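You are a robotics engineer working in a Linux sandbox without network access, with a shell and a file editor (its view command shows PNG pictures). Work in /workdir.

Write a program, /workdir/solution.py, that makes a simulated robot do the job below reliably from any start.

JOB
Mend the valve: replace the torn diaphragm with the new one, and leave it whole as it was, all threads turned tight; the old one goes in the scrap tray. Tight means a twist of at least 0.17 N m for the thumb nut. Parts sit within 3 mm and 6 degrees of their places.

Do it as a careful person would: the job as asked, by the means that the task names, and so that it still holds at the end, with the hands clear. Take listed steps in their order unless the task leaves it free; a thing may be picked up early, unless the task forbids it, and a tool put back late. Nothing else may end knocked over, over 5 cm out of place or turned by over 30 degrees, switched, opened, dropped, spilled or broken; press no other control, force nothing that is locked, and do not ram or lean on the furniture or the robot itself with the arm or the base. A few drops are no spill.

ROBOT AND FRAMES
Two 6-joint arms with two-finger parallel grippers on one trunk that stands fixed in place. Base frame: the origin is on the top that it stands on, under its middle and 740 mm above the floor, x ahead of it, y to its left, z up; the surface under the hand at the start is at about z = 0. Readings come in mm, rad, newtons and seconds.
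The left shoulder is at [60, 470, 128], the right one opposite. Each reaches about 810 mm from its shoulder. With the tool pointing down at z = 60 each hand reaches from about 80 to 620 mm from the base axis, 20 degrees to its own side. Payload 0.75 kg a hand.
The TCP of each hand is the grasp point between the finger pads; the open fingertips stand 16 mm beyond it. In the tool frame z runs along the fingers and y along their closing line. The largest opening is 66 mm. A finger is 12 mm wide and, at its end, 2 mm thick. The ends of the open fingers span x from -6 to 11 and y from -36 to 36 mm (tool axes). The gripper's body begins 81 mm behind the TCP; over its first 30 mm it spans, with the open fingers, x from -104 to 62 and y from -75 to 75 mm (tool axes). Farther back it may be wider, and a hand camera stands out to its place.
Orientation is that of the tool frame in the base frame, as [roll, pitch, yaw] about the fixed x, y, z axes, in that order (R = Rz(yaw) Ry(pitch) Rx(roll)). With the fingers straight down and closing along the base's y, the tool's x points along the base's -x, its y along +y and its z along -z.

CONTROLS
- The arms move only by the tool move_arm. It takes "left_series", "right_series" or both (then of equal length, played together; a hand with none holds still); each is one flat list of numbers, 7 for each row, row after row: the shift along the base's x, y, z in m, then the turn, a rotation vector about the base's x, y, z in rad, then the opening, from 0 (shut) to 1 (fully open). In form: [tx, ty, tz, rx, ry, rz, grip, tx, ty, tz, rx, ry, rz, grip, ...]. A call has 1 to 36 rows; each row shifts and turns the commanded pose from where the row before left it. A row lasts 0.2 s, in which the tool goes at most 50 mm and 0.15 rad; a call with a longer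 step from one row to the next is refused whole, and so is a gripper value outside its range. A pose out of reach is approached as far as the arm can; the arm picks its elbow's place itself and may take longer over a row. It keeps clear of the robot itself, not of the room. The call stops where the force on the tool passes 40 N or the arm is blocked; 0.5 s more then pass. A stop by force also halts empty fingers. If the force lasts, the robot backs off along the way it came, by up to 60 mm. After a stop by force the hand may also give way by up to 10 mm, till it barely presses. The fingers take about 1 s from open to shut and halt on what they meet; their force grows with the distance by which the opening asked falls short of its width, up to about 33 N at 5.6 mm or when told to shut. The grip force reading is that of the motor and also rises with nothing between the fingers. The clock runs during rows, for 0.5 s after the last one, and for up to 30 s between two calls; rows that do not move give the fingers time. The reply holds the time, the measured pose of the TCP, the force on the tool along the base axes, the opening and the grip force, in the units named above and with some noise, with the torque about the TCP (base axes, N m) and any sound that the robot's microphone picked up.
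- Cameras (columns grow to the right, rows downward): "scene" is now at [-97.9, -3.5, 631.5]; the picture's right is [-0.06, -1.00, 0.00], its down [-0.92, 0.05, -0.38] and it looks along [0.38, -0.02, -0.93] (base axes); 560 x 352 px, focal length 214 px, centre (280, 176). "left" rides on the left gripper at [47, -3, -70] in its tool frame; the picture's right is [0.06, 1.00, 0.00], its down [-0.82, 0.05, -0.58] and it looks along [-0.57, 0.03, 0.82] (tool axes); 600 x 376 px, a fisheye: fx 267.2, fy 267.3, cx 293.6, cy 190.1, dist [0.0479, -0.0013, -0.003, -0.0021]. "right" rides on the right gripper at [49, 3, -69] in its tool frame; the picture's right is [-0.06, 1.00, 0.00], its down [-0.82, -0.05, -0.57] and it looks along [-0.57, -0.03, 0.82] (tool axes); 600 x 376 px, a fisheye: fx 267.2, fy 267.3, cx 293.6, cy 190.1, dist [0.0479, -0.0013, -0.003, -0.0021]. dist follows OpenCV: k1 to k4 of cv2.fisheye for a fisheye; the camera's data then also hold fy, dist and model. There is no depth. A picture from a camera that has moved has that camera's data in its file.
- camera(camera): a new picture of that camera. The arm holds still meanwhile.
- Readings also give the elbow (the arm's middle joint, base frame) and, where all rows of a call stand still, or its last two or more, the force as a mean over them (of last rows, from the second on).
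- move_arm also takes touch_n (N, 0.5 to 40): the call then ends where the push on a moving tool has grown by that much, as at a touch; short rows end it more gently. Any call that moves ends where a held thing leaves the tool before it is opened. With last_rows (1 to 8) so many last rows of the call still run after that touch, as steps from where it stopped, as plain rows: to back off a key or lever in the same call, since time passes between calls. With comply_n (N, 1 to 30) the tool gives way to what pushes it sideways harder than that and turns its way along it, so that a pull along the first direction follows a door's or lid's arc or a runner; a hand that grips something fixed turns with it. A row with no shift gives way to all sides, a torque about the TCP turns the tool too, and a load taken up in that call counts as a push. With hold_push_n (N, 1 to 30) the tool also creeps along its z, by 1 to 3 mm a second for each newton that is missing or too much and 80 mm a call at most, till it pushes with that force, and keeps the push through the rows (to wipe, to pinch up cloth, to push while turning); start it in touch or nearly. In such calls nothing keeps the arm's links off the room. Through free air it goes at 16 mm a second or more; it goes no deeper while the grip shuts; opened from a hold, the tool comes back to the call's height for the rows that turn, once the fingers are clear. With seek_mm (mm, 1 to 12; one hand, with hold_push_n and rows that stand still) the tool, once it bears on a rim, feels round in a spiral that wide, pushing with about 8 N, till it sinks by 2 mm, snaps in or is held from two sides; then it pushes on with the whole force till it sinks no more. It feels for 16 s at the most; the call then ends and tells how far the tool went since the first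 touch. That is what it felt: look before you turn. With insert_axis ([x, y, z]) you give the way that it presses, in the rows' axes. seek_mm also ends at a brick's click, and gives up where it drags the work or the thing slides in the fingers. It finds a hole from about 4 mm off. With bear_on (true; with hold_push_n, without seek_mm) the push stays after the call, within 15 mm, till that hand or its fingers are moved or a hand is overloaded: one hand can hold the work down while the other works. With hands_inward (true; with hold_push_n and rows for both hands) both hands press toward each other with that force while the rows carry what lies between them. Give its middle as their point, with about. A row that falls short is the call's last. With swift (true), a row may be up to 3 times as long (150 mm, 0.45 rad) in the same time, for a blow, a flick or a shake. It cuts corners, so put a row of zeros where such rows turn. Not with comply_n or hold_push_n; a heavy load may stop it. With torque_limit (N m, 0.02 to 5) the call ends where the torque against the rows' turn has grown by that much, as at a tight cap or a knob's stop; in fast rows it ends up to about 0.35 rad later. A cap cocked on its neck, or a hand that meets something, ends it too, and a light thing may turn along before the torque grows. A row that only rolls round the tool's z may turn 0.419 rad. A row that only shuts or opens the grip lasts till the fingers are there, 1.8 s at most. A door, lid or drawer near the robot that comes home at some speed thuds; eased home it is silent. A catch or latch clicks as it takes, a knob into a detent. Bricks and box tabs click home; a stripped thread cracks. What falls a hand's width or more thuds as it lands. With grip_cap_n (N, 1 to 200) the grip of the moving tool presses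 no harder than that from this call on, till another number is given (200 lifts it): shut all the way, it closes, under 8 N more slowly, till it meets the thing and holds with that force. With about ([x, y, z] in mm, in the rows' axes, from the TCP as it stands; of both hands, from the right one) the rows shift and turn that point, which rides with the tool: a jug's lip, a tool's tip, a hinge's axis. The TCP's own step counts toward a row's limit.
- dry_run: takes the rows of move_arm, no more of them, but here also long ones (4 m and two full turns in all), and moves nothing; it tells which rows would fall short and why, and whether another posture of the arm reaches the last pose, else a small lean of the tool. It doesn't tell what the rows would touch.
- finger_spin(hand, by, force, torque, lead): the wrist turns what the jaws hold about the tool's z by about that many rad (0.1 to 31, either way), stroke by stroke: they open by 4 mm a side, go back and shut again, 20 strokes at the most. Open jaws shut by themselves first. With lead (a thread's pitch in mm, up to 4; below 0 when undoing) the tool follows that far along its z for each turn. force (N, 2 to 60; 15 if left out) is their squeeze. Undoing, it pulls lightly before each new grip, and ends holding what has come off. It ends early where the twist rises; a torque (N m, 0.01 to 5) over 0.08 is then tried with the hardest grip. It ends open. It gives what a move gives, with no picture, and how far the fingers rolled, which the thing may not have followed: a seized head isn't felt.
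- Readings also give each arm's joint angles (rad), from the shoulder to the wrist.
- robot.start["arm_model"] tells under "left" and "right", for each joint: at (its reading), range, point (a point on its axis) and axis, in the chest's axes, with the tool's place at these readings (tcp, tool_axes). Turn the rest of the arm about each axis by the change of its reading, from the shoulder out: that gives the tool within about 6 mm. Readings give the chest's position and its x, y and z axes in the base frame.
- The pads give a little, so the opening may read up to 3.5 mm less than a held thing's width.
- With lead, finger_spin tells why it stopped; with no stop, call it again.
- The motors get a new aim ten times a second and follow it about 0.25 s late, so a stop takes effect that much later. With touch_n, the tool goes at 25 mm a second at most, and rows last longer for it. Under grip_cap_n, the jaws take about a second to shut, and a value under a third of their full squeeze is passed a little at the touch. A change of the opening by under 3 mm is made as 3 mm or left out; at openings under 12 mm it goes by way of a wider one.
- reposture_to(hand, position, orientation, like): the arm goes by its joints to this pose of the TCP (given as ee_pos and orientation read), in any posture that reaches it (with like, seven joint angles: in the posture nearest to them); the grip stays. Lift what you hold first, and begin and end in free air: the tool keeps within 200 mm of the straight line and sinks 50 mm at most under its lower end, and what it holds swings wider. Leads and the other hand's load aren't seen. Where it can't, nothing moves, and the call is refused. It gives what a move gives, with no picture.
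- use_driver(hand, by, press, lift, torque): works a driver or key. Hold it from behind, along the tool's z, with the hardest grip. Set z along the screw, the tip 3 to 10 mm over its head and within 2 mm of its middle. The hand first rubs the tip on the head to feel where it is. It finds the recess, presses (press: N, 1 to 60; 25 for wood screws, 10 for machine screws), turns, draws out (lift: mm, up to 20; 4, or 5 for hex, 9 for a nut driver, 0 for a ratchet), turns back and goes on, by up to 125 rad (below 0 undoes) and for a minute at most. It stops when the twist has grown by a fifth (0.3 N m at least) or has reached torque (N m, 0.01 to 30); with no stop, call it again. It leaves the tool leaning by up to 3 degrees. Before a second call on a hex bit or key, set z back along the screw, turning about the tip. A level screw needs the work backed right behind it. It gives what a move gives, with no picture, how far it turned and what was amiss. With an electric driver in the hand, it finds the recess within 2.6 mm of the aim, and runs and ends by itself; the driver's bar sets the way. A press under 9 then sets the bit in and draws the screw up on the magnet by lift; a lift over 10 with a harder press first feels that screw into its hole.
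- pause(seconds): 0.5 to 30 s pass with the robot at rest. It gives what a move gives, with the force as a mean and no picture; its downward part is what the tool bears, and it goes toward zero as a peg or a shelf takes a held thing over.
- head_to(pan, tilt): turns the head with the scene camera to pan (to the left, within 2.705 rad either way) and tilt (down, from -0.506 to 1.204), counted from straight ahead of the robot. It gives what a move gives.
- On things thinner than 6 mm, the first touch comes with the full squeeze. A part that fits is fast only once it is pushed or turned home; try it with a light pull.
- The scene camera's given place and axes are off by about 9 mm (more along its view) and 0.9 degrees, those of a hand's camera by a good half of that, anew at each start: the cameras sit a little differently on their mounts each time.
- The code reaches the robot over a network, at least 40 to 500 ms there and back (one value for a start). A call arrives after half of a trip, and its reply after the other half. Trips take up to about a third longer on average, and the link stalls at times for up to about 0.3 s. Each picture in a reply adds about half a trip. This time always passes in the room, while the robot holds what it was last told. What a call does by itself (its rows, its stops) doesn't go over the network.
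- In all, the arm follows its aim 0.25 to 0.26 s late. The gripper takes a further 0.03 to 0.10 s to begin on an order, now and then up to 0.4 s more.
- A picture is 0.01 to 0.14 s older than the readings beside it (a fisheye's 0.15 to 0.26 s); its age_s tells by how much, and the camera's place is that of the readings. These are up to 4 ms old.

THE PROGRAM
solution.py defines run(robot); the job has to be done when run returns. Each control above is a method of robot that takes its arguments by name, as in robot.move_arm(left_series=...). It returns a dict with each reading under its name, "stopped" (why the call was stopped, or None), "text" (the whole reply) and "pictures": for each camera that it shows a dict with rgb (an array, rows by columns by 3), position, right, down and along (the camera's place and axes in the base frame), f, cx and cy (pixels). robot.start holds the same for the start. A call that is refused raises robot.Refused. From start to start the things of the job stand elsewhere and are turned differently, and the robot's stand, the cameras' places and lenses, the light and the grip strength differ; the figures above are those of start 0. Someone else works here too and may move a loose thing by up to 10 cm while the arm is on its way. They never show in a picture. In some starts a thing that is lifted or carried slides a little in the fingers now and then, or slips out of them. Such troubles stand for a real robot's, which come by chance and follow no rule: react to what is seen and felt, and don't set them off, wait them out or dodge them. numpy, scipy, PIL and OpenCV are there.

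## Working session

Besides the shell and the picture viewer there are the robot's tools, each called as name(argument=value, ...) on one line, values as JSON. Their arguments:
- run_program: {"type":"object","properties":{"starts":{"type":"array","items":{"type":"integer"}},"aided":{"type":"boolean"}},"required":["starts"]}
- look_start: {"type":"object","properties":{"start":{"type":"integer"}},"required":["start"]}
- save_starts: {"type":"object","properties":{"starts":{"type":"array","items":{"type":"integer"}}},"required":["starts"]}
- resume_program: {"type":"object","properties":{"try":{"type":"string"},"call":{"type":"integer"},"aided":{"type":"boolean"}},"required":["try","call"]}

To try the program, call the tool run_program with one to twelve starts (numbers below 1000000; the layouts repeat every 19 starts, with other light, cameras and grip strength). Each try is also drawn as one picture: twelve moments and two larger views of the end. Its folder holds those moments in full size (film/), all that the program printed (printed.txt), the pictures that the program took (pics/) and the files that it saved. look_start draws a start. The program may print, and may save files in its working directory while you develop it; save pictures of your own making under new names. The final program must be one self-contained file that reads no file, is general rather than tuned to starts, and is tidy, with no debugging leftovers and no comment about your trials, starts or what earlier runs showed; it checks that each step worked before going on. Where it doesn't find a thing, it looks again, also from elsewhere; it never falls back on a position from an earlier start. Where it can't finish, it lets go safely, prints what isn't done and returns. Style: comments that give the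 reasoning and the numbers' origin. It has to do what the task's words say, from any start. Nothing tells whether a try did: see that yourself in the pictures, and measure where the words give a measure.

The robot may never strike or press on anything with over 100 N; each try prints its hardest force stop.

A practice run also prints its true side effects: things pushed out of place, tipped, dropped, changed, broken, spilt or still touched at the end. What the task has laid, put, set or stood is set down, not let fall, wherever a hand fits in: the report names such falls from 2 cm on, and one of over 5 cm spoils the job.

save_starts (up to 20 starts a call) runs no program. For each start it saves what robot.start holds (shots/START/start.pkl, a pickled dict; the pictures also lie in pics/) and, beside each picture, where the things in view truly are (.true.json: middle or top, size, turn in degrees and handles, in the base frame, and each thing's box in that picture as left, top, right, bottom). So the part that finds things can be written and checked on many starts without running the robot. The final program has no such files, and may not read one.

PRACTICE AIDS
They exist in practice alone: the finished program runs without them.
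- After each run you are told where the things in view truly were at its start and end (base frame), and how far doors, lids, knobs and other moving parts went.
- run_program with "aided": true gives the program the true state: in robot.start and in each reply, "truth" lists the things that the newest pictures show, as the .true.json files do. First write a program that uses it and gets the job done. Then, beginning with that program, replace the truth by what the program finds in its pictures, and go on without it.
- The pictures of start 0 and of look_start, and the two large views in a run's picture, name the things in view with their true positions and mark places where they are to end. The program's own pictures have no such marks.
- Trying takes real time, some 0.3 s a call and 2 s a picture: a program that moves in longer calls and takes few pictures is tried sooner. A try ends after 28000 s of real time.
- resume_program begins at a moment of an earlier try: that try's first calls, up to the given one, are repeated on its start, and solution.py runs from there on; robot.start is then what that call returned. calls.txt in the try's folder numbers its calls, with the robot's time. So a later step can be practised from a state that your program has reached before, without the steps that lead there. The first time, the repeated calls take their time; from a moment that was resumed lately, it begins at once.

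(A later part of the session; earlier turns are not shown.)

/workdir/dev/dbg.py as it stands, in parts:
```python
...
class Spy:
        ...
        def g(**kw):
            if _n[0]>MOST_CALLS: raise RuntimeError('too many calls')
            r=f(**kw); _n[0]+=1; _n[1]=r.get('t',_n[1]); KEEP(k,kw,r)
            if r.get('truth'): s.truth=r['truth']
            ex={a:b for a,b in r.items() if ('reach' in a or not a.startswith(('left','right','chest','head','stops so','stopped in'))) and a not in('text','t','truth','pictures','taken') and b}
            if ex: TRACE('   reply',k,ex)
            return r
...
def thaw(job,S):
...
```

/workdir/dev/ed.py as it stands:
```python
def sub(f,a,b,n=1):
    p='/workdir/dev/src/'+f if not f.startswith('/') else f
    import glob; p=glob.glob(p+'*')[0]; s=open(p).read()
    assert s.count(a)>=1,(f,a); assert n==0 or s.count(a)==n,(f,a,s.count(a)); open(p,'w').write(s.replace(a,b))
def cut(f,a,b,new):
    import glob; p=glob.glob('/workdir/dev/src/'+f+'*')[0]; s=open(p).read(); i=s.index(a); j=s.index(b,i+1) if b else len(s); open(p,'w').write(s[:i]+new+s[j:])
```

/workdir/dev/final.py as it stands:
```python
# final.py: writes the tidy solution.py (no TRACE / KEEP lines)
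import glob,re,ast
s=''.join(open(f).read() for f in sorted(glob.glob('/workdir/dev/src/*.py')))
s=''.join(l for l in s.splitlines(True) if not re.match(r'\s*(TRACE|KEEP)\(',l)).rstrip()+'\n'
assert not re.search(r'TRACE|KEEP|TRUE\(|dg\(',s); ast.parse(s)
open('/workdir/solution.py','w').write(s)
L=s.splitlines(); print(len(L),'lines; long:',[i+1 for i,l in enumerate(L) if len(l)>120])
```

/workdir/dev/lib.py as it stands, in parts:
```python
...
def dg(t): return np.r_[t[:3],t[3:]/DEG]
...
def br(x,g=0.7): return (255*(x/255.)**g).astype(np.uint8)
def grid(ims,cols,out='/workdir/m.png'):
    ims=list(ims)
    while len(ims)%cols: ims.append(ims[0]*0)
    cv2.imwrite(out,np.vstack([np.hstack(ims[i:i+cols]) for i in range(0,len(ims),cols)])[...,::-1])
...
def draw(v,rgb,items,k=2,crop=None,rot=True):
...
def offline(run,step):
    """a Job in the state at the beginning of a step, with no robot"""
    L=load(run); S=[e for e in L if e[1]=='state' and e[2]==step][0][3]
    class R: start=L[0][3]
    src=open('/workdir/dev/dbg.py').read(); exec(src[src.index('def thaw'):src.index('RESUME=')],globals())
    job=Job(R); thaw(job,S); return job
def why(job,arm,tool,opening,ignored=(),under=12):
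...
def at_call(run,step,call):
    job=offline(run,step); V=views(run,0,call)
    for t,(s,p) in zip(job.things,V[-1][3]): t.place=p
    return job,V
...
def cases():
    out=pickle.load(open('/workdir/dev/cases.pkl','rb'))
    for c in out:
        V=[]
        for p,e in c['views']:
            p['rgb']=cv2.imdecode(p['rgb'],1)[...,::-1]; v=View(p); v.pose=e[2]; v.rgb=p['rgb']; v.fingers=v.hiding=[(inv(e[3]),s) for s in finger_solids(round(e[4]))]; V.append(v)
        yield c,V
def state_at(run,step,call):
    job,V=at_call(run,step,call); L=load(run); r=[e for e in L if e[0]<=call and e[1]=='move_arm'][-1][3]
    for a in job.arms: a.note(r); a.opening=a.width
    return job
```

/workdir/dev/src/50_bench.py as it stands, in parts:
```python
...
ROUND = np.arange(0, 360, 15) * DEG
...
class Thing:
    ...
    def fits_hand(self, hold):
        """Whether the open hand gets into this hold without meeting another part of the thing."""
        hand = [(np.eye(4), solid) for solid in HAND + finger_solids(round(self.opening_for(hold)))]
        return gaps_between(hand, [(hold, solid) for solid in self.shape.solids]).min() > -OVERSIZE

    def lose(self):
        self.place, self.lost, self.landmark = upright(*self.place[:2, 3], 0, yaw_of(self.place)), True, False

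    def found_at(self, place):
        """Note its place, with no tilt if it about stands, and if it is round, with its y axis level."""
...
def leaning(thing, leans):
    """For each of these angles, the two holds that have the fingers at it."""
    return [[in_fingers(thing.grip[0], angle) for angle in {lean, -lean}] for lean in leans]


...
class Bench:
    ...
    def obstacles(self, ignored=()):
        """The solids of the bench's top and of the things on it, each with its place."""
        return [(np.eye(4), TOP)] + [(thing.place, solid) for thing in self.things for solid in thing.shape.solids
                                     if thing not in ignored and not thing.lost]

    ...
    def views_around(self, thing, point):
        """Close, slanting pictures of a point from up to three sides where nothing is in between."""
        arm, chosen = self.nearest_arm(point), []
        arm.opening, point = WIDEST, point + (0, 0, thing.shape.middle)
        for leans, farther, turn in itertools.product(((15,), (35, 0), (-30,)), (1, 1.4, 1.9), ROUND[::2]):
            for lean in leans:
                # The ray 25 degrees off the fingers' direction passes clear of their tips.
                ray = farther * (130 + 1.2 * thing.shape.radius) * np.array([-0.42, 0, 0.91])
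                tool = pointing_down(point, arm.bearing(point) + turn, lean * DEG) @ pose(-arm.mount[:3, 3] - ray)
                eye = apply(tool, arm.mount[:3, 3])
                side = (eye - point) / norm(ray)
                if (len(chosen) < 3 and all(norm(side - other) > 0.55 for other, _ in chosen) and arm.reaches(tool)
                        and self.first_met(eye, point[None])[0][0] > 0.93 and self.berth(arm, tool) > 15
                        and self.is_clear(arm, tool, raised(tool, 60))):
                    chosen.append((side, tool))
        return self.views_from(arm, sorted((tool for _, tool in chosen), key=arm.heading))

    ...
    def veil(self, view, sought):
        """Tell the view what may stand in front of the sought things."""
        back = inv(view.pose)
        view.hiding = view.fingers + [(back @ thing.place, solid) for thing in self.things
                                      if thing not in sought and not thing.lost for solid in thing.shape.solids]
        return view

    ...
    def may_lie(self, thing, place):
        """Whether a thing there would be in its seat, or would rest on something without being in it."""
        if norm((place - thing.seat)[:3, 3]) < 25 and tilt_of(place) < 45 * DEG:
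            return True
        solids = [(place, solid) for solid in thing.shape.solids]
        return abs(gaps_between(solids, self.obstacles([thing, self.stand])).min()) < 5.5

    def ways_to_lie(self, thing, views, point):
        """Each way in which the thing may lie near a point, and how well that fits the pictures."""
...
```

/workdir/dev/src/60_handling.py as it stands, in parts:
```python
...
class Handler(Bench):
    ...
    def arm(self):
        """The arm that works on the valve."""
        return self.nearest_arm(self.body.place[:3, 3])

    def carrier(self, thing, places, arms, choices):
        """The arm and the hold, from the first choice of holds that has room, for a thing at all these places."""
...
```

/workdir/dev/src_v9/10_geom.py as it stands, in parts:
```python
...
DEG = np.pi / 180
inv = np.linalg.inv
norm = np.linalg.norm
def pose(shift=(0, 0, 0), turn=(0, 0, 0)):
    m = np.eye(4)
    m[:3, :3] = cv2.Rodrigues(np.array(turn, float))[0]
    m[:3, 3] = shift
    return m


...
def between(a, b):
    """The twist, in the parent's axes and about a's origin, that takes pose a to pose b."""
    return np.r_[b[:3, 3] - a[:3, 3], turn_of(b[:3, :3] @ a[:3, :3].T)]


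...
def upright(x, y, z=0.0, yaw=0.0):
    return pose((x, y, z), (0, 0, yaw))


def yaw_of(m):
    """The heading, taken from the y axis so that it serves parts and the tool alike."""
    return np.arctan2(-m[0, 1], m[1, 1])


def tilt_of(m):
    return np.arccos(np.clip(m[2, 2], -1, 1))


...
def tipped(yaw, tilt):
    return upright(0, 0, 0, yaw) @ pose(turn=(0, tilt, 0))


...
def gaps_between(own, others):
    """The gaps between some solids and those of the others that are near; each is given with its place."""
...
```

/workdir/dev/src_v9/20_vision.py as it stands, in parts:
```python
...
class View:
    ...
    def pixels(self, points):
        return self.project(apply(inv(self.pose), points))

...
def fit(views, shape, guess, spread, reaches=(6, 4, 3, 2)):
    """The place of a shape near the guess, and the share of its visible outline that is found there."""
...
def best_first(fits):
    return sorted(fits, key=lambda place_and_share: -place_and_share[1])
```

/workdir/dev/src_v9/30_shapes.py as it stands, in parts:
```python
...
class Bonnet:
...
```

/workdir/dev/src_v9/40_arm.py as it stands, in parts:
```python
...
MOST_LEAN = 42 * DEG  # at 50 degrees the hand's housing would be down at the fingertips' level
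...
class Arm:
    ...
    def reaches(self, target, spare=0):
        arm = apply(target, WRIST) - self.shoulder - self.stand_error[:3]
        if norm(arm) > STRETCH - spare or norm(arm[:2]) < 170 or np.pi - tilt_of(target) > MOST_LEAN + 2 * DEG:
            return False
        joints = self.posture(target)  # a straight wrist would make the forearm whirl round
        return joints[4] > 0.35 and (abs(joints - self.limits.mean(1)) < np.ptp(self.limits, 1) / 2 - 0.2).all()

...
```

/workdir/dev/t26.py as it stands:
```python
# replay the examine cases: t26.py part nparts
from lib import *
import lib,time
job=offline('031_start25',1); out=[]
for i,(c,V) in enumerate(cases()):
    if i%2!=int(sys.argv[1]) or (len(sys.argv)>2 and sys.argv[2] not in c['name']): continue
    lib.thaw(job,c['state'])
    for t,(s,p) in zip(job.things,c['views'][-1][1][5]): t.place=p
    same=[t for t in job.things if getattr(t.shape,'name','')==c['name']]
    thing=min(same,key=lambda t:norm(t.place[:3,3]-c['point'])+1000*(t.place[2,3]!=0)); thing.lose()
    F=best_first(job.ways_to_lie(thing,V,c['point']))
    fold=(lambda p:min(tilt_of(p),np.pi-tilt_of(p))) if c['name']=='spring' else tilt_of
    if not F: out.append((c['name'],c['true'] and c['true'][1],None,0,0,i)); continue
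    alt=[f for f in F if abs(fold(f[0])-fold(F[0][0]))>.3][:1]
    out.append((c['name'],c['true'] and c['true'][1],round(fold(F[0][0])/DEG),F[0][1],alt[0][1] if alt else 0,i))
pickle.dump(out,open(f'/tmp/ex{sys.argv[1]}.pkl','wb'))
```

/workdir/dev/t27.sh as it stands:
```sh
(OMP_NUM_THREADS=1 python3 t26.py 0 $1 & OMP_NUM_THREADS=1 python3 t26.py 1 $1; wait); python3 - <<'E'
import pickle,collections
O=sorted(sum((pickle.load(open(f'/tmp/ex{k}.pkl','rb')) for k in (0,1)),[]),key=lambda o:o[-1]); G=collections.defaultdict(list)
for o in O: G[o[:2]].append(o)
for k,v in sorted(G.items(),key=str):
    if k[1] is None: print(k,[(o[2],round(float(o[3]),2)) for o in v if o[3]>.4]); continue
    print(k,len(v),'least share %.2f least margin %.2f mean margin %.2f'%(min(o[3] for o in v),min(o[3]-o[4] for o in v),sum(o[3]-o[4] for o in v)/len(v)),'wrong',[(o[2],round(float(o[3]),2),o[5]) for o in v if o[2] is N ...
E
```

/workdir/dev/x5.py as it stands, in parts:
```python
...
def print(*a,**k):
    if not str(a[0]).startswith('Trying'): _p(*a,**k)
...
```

```bash
cd /workdir/dev; cat > t53.py <<'E'
from lib import *
ims=[]
for run,step,call,p in [('051_start618',10,1179,(335,170)),('051_start618',10,920,(108,174)),('051_start618',10,1013,(117,202)),('045_start617',5,710,(82,298))]:
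    job,V=at_call(run,step,call); V=V[-3:]; job.bonnet.lose(); vs=[job.veil(v[1],[job.bonnet]) for v in V]
    F=best_first(fit(vs,Bonnet,pose((*p,50))@tipped(y,121*DEG),(25,25,10,.1,.1,.3),(30,20,12,8,5,3,2)) for y in ROUND)
    q,s=F[0]
    solids = [(q, solid) for solid in Bonnet.solids]
    print(call,q[:3,3],tilt_of(q)/DEG,q[2,1],s,gaps_between(solids, job.obstacles([job.bonnet, job.stand])).min(),job.leaflet.place[:2,3],yaw_of(job.leaflet.place)/DEG)
    G=[fit([v],Bonnet,q,(2,2,2,.01,.01,.02)) for v in vs]; print([(round(g[1],2),dg(between(q,g[0]))) for g in G])
    ims+=[draw(v[1],v[2],[(Bonnet,g[0])],1.6,(150,50,450,280)) for v,g in zip(V,G)]
grid(ims,3)
E
python3 t53.py
```

```text
1179 [328.05 159.71  50.06] 122.00594024151533 -0.006357915794277433 0.6556603773584906 -20.59664727683788 [336.    96.04] -10.04048871958606
[(np.float64(0.62), array([-0.01,  1.12,  0.15,  0.16,  0.05,  0.13])), (np.float64(0.55), array([-0.46,  0.14,  0.19, -0.2 , -0.15,  0.07])), (np.float64(0.96), array([ 0.29,  0.1 , -0.08,  0.03,  0.11,  0.06]))]
920 [109.77 174.59  52.25] 127.17446846620014 0.12269014285242945 0.29365079365079366 -3.065041782003469 [336.    96.04] -10.04048871958606
[(np.float64(0.1), array([ 2.42, -0.78, -3.28, -0.17,  0.1 , -0.99])), (np.float64(0.63), array([ 0.09, -0.14, -0.32, -0.22, -0.22,  0.26])), (np.float64(0.34), array([-0.54, -1.31,  0.72, -0.04,  0.13, -0.15]))]
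1013 [117.89 201.76  51.18] 122.30856012232498 0.017757608286842554 0.47115384615384615 0.02035482798544308 [336.    96.04] -10.04048871958606
[(np.float64(0.8), array([ 0.07, -0.13,  0.02, -0.04,  0.08,  0.  ])), (np.float64(0.54), array([-1.78, -0.93,  0.14,  0.35,  0.06, -1.84])), (np.float64(0.44), array([-0.87,  1.48,  1.15,  0.42,  0.27, -1.1 ]))]
710 [ 81.89 298.13  50.05] 121.62566973422501 -0.008770777059661358 0.5134099616858238 -0.5929017780427088 [285.69 220.9 ] 8.685147558759082
[(np.float64(0.99), array([-0.28,  0.37, -0.31, -0.31, -0.35,  0.01])), (np.float64(0.47), array([-1.91, -2.4 ,  0.13, -0.25,  0.16,  0.92])), (np.float64(0.72), array([-0.84, -0.52, -0.91, -0.73, -0.  ,  0.  ]))]
```

View /workdir/m.png

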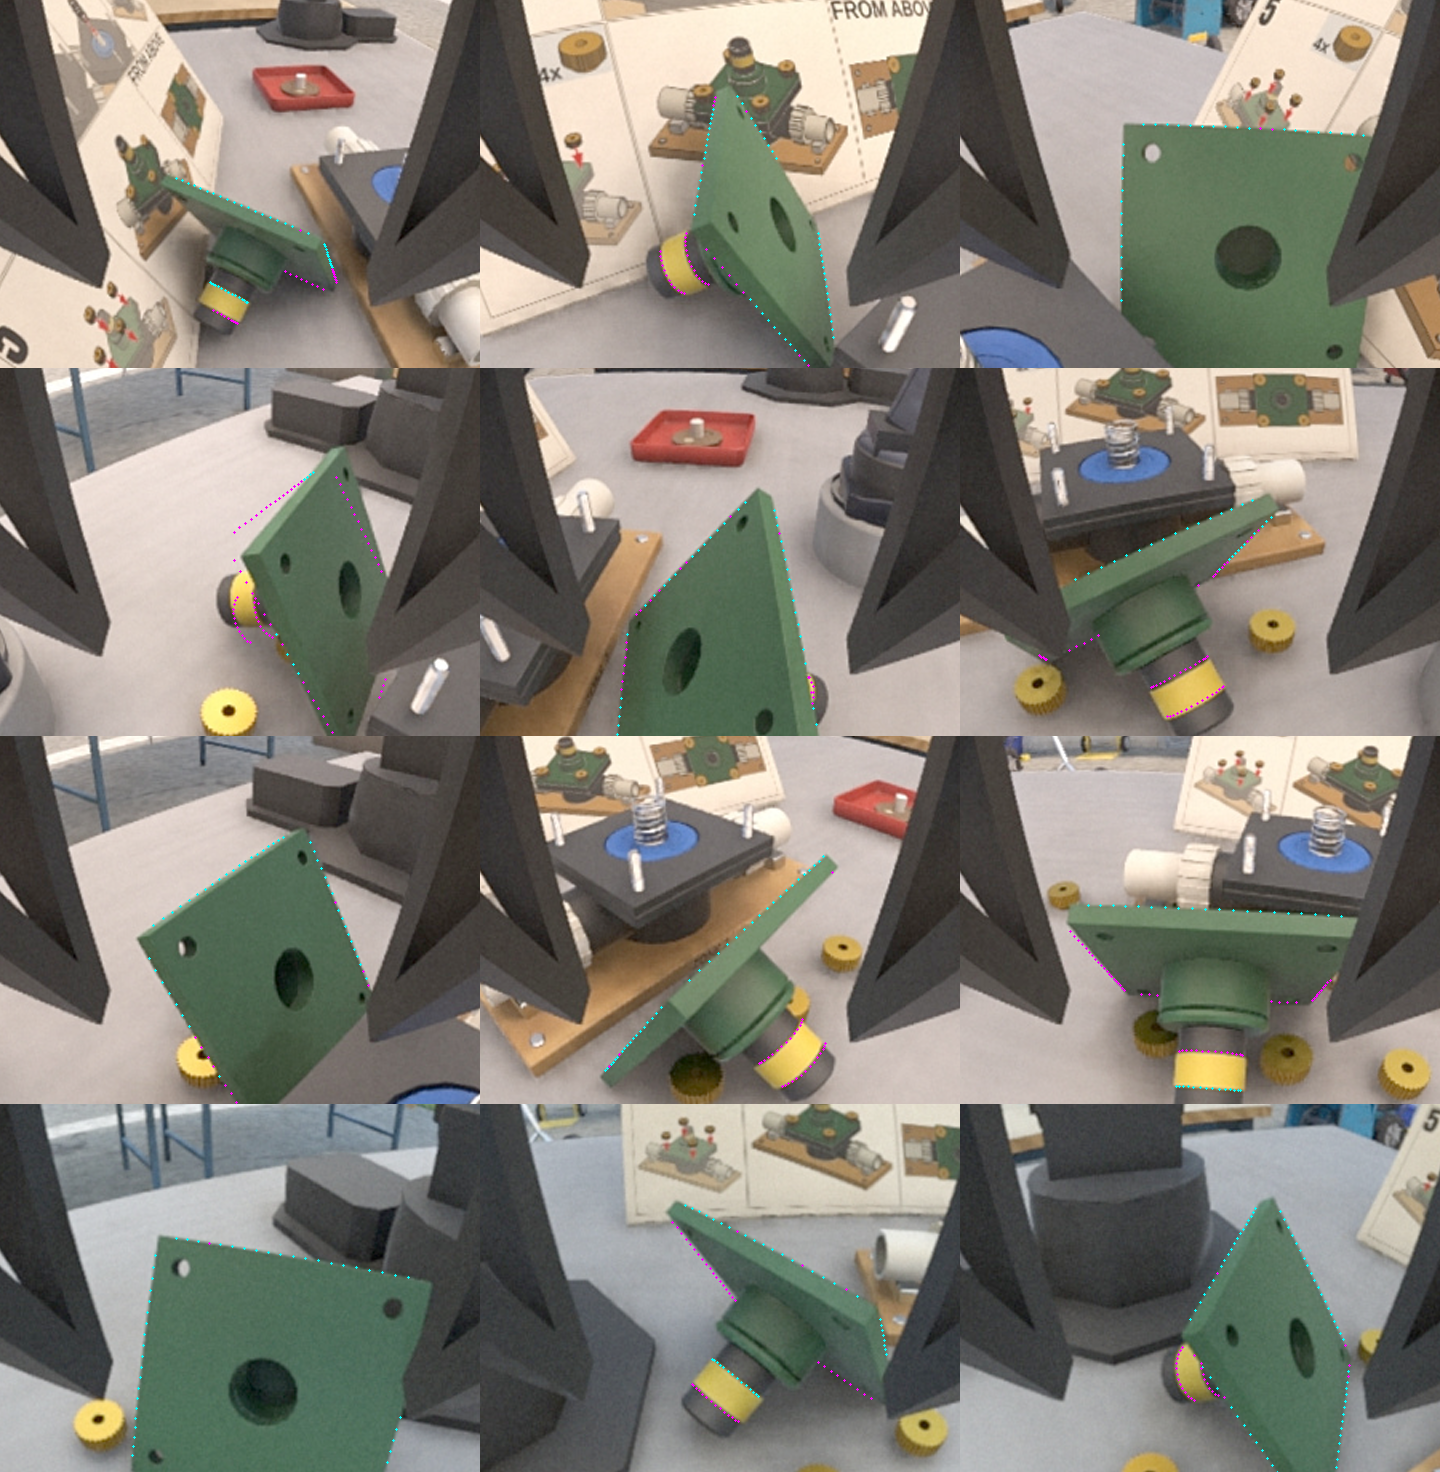

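```bash
cd /workdir/dev; python3 - <<'E'
from ed import *
sub('50','''        solids = [(place, solid) for solid in thing.shape.solids]
        return abs(gaps_between(solids, self.obstacles([thing, self.stand])).min()) < 5.5''','''        solids = [(place, solid) for solid in thing.shape.solids]
        unsure = [self.stand, self.leaflet]  # their places may be off by a couple of centimetres
        return abs(gaps_between(solids, self.obstacles([thing, *unsure])).min()) < 5.5''')
sub('50','''                # The ray 25 degrees off the fingers' direction passes clear of their tips.
                ray = farther * (130 + 1.2 * thing.shape.radius) * np.array([-0.42, 0, 0.91])''','''                # The ray 25 degrees off the fingers' direction passes clear of their tips, and is
                # long enough to keep them above a part that stands on edge.
                ray = farther * (124 + 1.7 * thing.shape.radius) * np.array([-0.42, 0, 0.91])''')
E
export OMP_NUM_THREADS=1; (python3 t52.py x 8; python3 t52.py w 8; python3 t52.py j 8 4 ) & (python3 t52.py rwj 8; python3 t52.py wj 8;  python3 t52.py gj 8 4); wait
```

```text
Shell command timed out.
Tool interaction exceeded 880.0 seconds.
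```

```bash

```

```text
(no output)
```

```bash
cd /workdir/dev; ps aux --sort=-%cpu | head -5; free -m; diff -r src src_v9; ls -la ../runs/051_start618/log.pkl
```

```text
USER       PID %CPU %MEM    VSZ   RSS TTY      STAT START   TIME COMMAND
root        51  1.6  0.0      0     0 ?        S    Jan03  12:27 [kswapd0]
root         1  0.7  0.3  67588 13344 ?        S<Ll Jan03   5:50 /process_api --firecracker-init --addr 0.0.0.0:2024 --max-ws-buffer-size 32768 --block-local-connections --log-vsock-port 5002 --control-vsock-port 5001 --listen-vsock-port 2024 --tcp-readiness-only --auth-required
root     10934  0.1  0.0      0     0 ?        I    08:22   0:03 [kworker/0:2-virtio_vsock]
               total        used        free      shared  buff/cache   available
Mem:            3984         276        3799          13          65        3708
Swap:              0           0           0
diff -r src/50_bench.py src_v9/50_bench.py
324,326c324,325
<                 # The ray 25 degrees off the fingers' direction passes clear of their tips, and is
<                 # long enough to keep them above a part that stands on edge.
<                 ray = farther * (124 + 1.7 * thing.shape.radius) * np.array([-0.42, 0, 0.91])
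---
>                 # The ray 25 degrees off the fingers' direction passes clear of their tips.
>                 ray = farther * (130 + 1.2 * thing.shape.radius) * np.array([-0.42, 0, 0.91])
449,450c448
<         unsure = [self.stand, self.leaflet]  # their places may be off by a couple of centimetres
<         return abs(gaps_between(solids, self.obstacles([thing, *unsure])).min()) < 5.5
---
>         return abs(gaps_between(solids, self.obstacles([thing, self.stand])).min()) < 5.5
-rw-r--r-- 1 agent agent 28970971 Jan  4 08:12 ../runs/051_start618/log.pkl
```

```bash
cd /workdir/dev; sed -i 's/job=offline(run,step); V=views(run,0,call)/job=offline(run,step); V=views(run,call-60,call)/' lib.py; ulimit -v 3500000; for m in x w j rwj; do timeout 100 python3 t52.py $m 8; done; timeout 100 python3 t52.py g 8 4
```

```text
x 8 [(121, [326.0, 162.0, 50.0], 0.67), (0, [338.0, 188.0, 2.0], 0.19)] 8
w 8 [(121, [328.0, 160.0, 50.0], 0.68), (58, [333.0, 164.0, 46.0], 0.49)] 8
j 8 [(121, [328.0, 160.0, 50.0], 0.68), (58, [333.0, 164.0, 46.0], 0.52)] 10
rwj 8 [(121, [328.0, 160.0, 50.0], 0.68), (58, [333.0, 164.0, 46.0], 0.49)] 13
g 8 [(122, [328.0, 160.0, 50.0], 0.67), (0, [338.0, 188.0, 2.0], 0.19)] 7
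g 4 [(127, [108.0, 174.0, 54.0], 0.6), (53, [102.0, 172.0, 49.0], 0.42)] 14
```

```bash
cd /workdir/dev; cat > t54.py <<'E'
from lib import *
job=state_at('051_start618',10,1179)
job2,V=at_call('051_start618',10,1179); V=V[-3:]; job.bonnet.lose()
F=best_first(job.ways_to_lie(job.bonnet,[v[1] for v in V],np.array([332,179,0.])))
job.bonnet.found_at(F[0][0]); t=job.bonnet; print(t.place)
least = max(tilt_of(t.place) - MOST_LEAN, 0)
print(job.carrier(t,[t.place],job.arms,leaning(t, least + np.arange(0, 85, 7) * DEG)))
for lean in (79,93,107,121,135):
  for h in leaning(t,[lean*DEG])[0]:
    for turn in (0,np.pi):
        tool=t.place@upright(0,0,0,turn)@inv(h)
        if tool[2,2]<0: print(lean,t.fits_hand(h),job.arm.reaches(tool),why(job,job.arm,tool,41,[t],0))
E
ulimit -v 3500000; timeout 200 python3 t54.py
```

```text
[[ -0.37  -0.69   0.62 326.14]
 [ -0.36   0.72   0.59 162.  ]
 [ -0.86  -0.    -0.52  49.8 ]
 [  0.     0.     0.     1.  ]]
None
79 True True [('Leaflet', 0, 'hand0', -72), ('Leaflet', 0, 'hand1', -99), ('Leaflet', 0, 'hand3', -49), ('Leaflet', 0, 'fing2', -55), ('Leaflet', 0, 'fing3', -26)]
79 True True [('Leaflet', 0, 'hand0', -67), ('Leaflet', 0, 'hand1', -65), ('Leaflet', 0, 'hand2', -63), ('Leaflet', 0, 'hand3', -44), ('Leaflet', 0, 'fing0', -51), ('Leaflet', 0, 'fing1', -56)]
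93 True True [('Leaflet', 0, 'hand0', -54), ('Leaflet', 0, 'hand1', -78), ('Leaflet', 0, 'hand3', -25), ('Leaflet', 0, 'fing2', -42), ('Leaflet', 0, 'fing3', -17)]
93 True True [('Leaflet', 0, 'hand0', -50), ('Leaflet', 0, 'hand1', -45), ('Leaflet', 0, 'hand2', -49), ('Leaflet', 0, 'hand3', -20), ('Leaflet', 0, 'fing0', -39), ('Leaflet', 0, 'fing1', -46)]
107 False True [('Leaflet', 0, 'hand0', -37), ('Leaflet', 0, 'hand1', -56), ('Leaflet', 0, 'hand3', -3), ('Leaflet', 0, 'fing2', -29), ('Leaflet', 0, 'fing3', -10)]
107 False True [('Leaflet', 0, 'hand0', -33), ('Leaflet', 0, 'hand1', -25), ('Leaflet', 0, 'hand2', -34), ('Leaflet', 0, 'fing0', -26), ('Leaflet', 0, 'fing1', -37)]
121 False True [('Leaflet', 0, 'hand0', -21), ('Leaflet', 0, 'hand1', -31), ('Leaflet', 0, 'fing2', -16), ('Leaflet', 0, 'fing3', -4)]
121 False True [('Leaflet', 0, 'hand0', -17), ('Leaflet', 0, 'hand1', -5), ('Leaflet', 0, 'hand2', -18), ('Leaflet', 0, 'fing0', -13), ('Leaflet', 0, 'fing1', -27)]
135 False True [('Leaflet', 0, 'hand0', -6), ('Leaflet', 0, 'hand1', -6), ('Leaflet', 0, 'fing2', -12), ('Leaflet', 0, 'fing3', 0)]
135 False True [('Leaflet', 0, 'hand0', -3), ('Leaflet', 0, 'hand2', -1), ('Leaflet', 0, 'fing0', -12), ('Leaflet', 0, 'fing1', -17)]
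```

```bash
cd /workdir/dev; ulimit -v 1900000; timeout 560 ./t27.sh
```

```text
timeout: failed to run command ‘./t27.sh’: Permission denied
```

```bash
cd /workdir/dev; ulimit -v 1900000; timeout 570 bash t27.sh
```

```text
(no output)
```

```bash
cd /workdir/dev; ps aux --sort=-%cpu | head -4 | cut -c1-150; ls -la /tmp/ex?.pkl; (ulimit -v 1900000; nohup bash t27.sh > /tmp/t27.out 2>&1 &) ; sleep 560; cat /tmp/t27.out; ps aux --sort=-%cpu | head -4 | cut -c1-150
```

```text
USER       PID %CPU %MEM    VSZ   RSS TTY      STAT START   TIME COMMAND
root        51  1.6  0.0      0     0 ?        S    Jan03  12:27 [kswapd0]
root         1  0.7  0.3  64984 13052 ?        S<Ll Jan03   5:52 /process_api --firecracker-init --addr 0.0.0.0:2024 --max-ws-buffer-size 32768 --bloc
-rw-r--r-- 1 agent agent 438 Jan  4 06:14 /tmp/ex0.pkl
-rw-r--r-- 1 agent agent 550 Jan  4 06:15 /tmp/ex1.pkl
('bonnet', 0) 7 least share 0.86 least margin 0.59 mean margin 0.70 wrong []
('bonnet', 5) 1 least share 0.81 least margin 0.60 mean margin 0.60 wrong []
('new diaphragm', 0) 1 least share 0.99 least margin 0.81 mean margin 0.81 wrong []
('spring', 0) 10 least share 0.65 least margin 0.09 mean margin 0.20 wrong []
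('spring', 90) 4 least share 0.70 least margin 0.11 mean margin 0.26 wrong []
('thumb nut', 0) 35 least share 0.85 least margin 0.20 mean margin 0.28 wrong [(180, 0.91, 19)]
('thumb nut', 1) 1 least share 0.97 least margin 0.50 mean margin 0.50 wrong [(180, 0.97, 57)]
('thumb nut', 125) 1 least share 0.95 least margin 0.23 mean margin 0.23 wrong [(180, 0.95, 22)]
('thumb nut', 143) 1 least share 0.95 least margin 0.31 mean margin 0.31 wrong [(180, 0.95, 30)]
('thumb nut', 180) 10 least share 0.81 least margin 0.22 mean margin 0.26 wrong []
('thumb nut', 32) 1 least share 0.83 least margin 0.21 mean margin 0.21 wrong []
('thumb nut', 47) 5 least share 0.78 least margin 0.33 mean margin 0.39 wrong []
('thumb nut', 90) 21 least share 0.72 least margin 0.33 mean margin 0.44 wrong []
('thumb nut', None) []
('torn diaphragm', 0) 1 least share 0.87 least margin 0.66 mean margin 0.66 wrong []
USER       PID %CPU %MEM    VSZ   RSS TTY      STAT START   TIME COMMAND
root        51  1.5  0.0      0     0 ?        S    Jan03  12:27 [kswapd0]
root         1  0.7  0.3  65008 13060 ?        S<Ll Jan03   5:53 /process_api --firecracker-init --addr 0.0.0.0:2024 --max-ws-buffer-size 32768 --bloc
```

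```bash
cd /workdir/dev; cat > t55.py <<'E'
from lib import *
import lib
job=offline('031_start25',1); ims=[]
for i,(c,V) in enumerate(cases()):
    if i not in (19,22,30,57): continue
    lib.thaw(job,c['state'])
    for t,(s,p) in zip(job.things,c['views'][-1][1][5]): t.place=p
    same=[t for t in job.things if getattr(t.shape,'name','')==c['name']]
    thing=min(same,key=lambda t:norm(t.place[:3,3]-c['point'])+1000*(t.place[2,3]!=0)); thing.lose()
    F=best_first(job.ways_to_lie(thing,V,c['point']))
    print(i,c['run'],c['call'],c['true'],F[0][0][:3,3],round(tilt_of(F[0][0])/DEG),F[0][1])
    for v in V:
        x,y=v.pixels(F[0][0][:3,3]).astype(int); ims.append(cv2.resize(br(np.pad(v.rgb,((60,60),(60,60),(0,0)))[y+15:y+105,x+15:x+105][::-1,::-1]),(270,270)))
grid(ims,6)
E
ulimit -v 3500000; SRC=src_v9 timeout 300 python3 t55.py
```

```text
19 035_start100 919 (array([236., 283.,   8.]), 0) [249.3  237.93  15.3 ] 180 0.9086476495032307
22 035_start102 521 (array([252., 270.,  14.]), 125) [260.27 265.12  15.52] 180 0.9538818461275984
30 035_start106 302 (array([253., -54.,  13.]), 143) [239.71 -56.8   16.15] 180 0.9501439464674759
57 035_start117 1001 (array([ 208., -145.,   92.]), 1) [181.14 -95.52  14.02] 180 0.9684276193368058
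```

View /workdir/m.png

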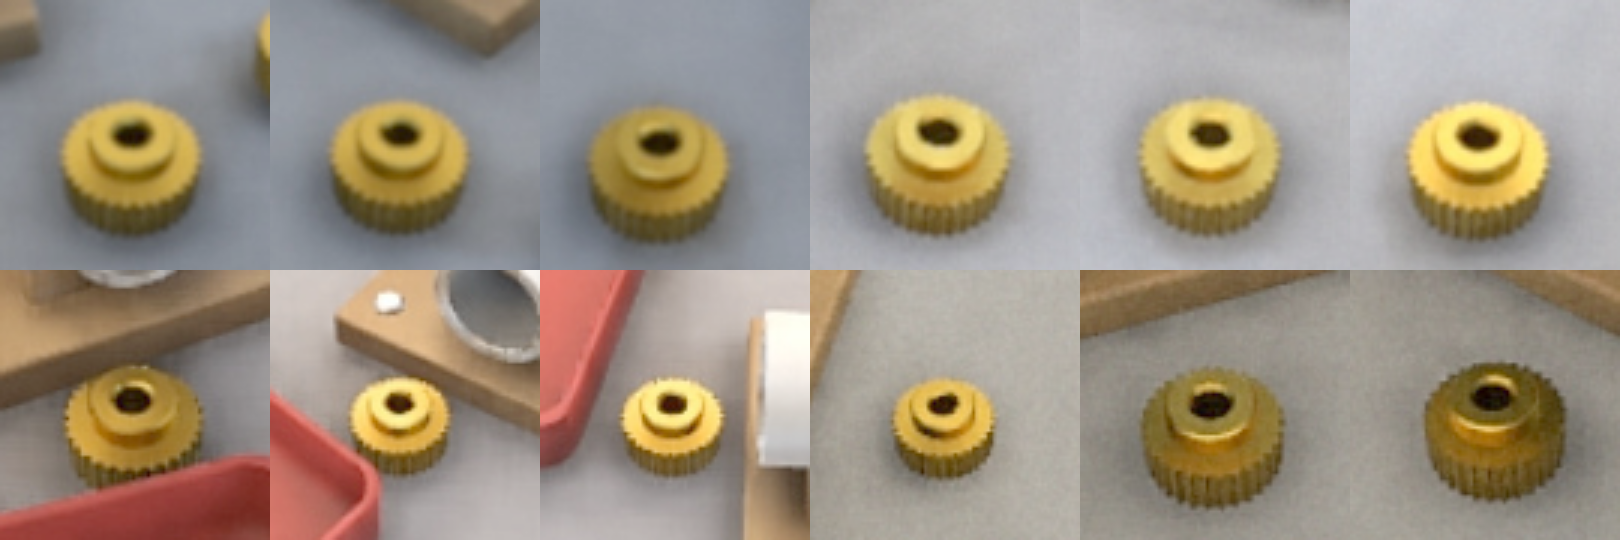

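```bash
cd /workdir/dev; cp -r src src_v10; python3 final.py; python3 lint.py; cp ../solution.py final_v10.py; grep -nE "TRACE|KEEP|TRUE|truth|open\(|pickle" ../solution.py; python3 -c "import runpy; runpy.run_path('/workdir/solution.py'); print('ok')"; grep -n -B3 "^# -.* handling" ../solution.py
```

```text
1976 lines; long: []
unused def run
unused local outline {'eye'}
unused return mate
unused return persist
ok
1425-                    return
1426-                examined.append(point)
1427-        raise Trouble(f"the {thing.shape.name} is nowhere to be seen")
1428:# ---------------------------------------------------------------- handling
```

```bash
cd /workdir/dev; printf '\n\n' | cat - src/60_handling.py > /tmp/h && cp /tmp/h src/60_handling.py; cp src/* src_v10/; python3 final.py; cp ../solution.py final_v10.py; grep -n -B3 "^# ---" ../solution.py; python3 -c "import runpy; runpy.run_path('/workdir/solution.py'); print('ok')"; df -h /workdir | tail -1
```

```text
1978 lines; long: []
27-    """The hand cannot get to a pose."""
28-
29-
30:# ------------------------------------------------------------------ poses
--
151-    return Solid(list(itertools.product(xs, ys, zs)))
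152-
153-
154:# ----------------------------------------------------------------- seeing
--
405-    return sorted(fits, key=lambda place_and_share: -place_and_share[1])
406-
407-
408:# ----------------------------------------------------------------- shapes
--
651-    return moved(given, twist), share
652-
653-
654:# -------------------------------------------------------------------- arms
--
920-        return view
921-
922-
923:# ------------------------------------------------------------------- bench
--
1427-        raise Trouble(f"the {thing.shape.name} is nowhere to be seen")
1428-
1429-
1430:# ---------------------------------------------------------------- handling
--
1630-            raise Trouble(f"the {thing.shape.name} did not stay in its place")
1631-
1632-
1633:# --------------------------------------------------------------------- job
ok
/dev/vda        252G  9.8G   72G  13% /
```

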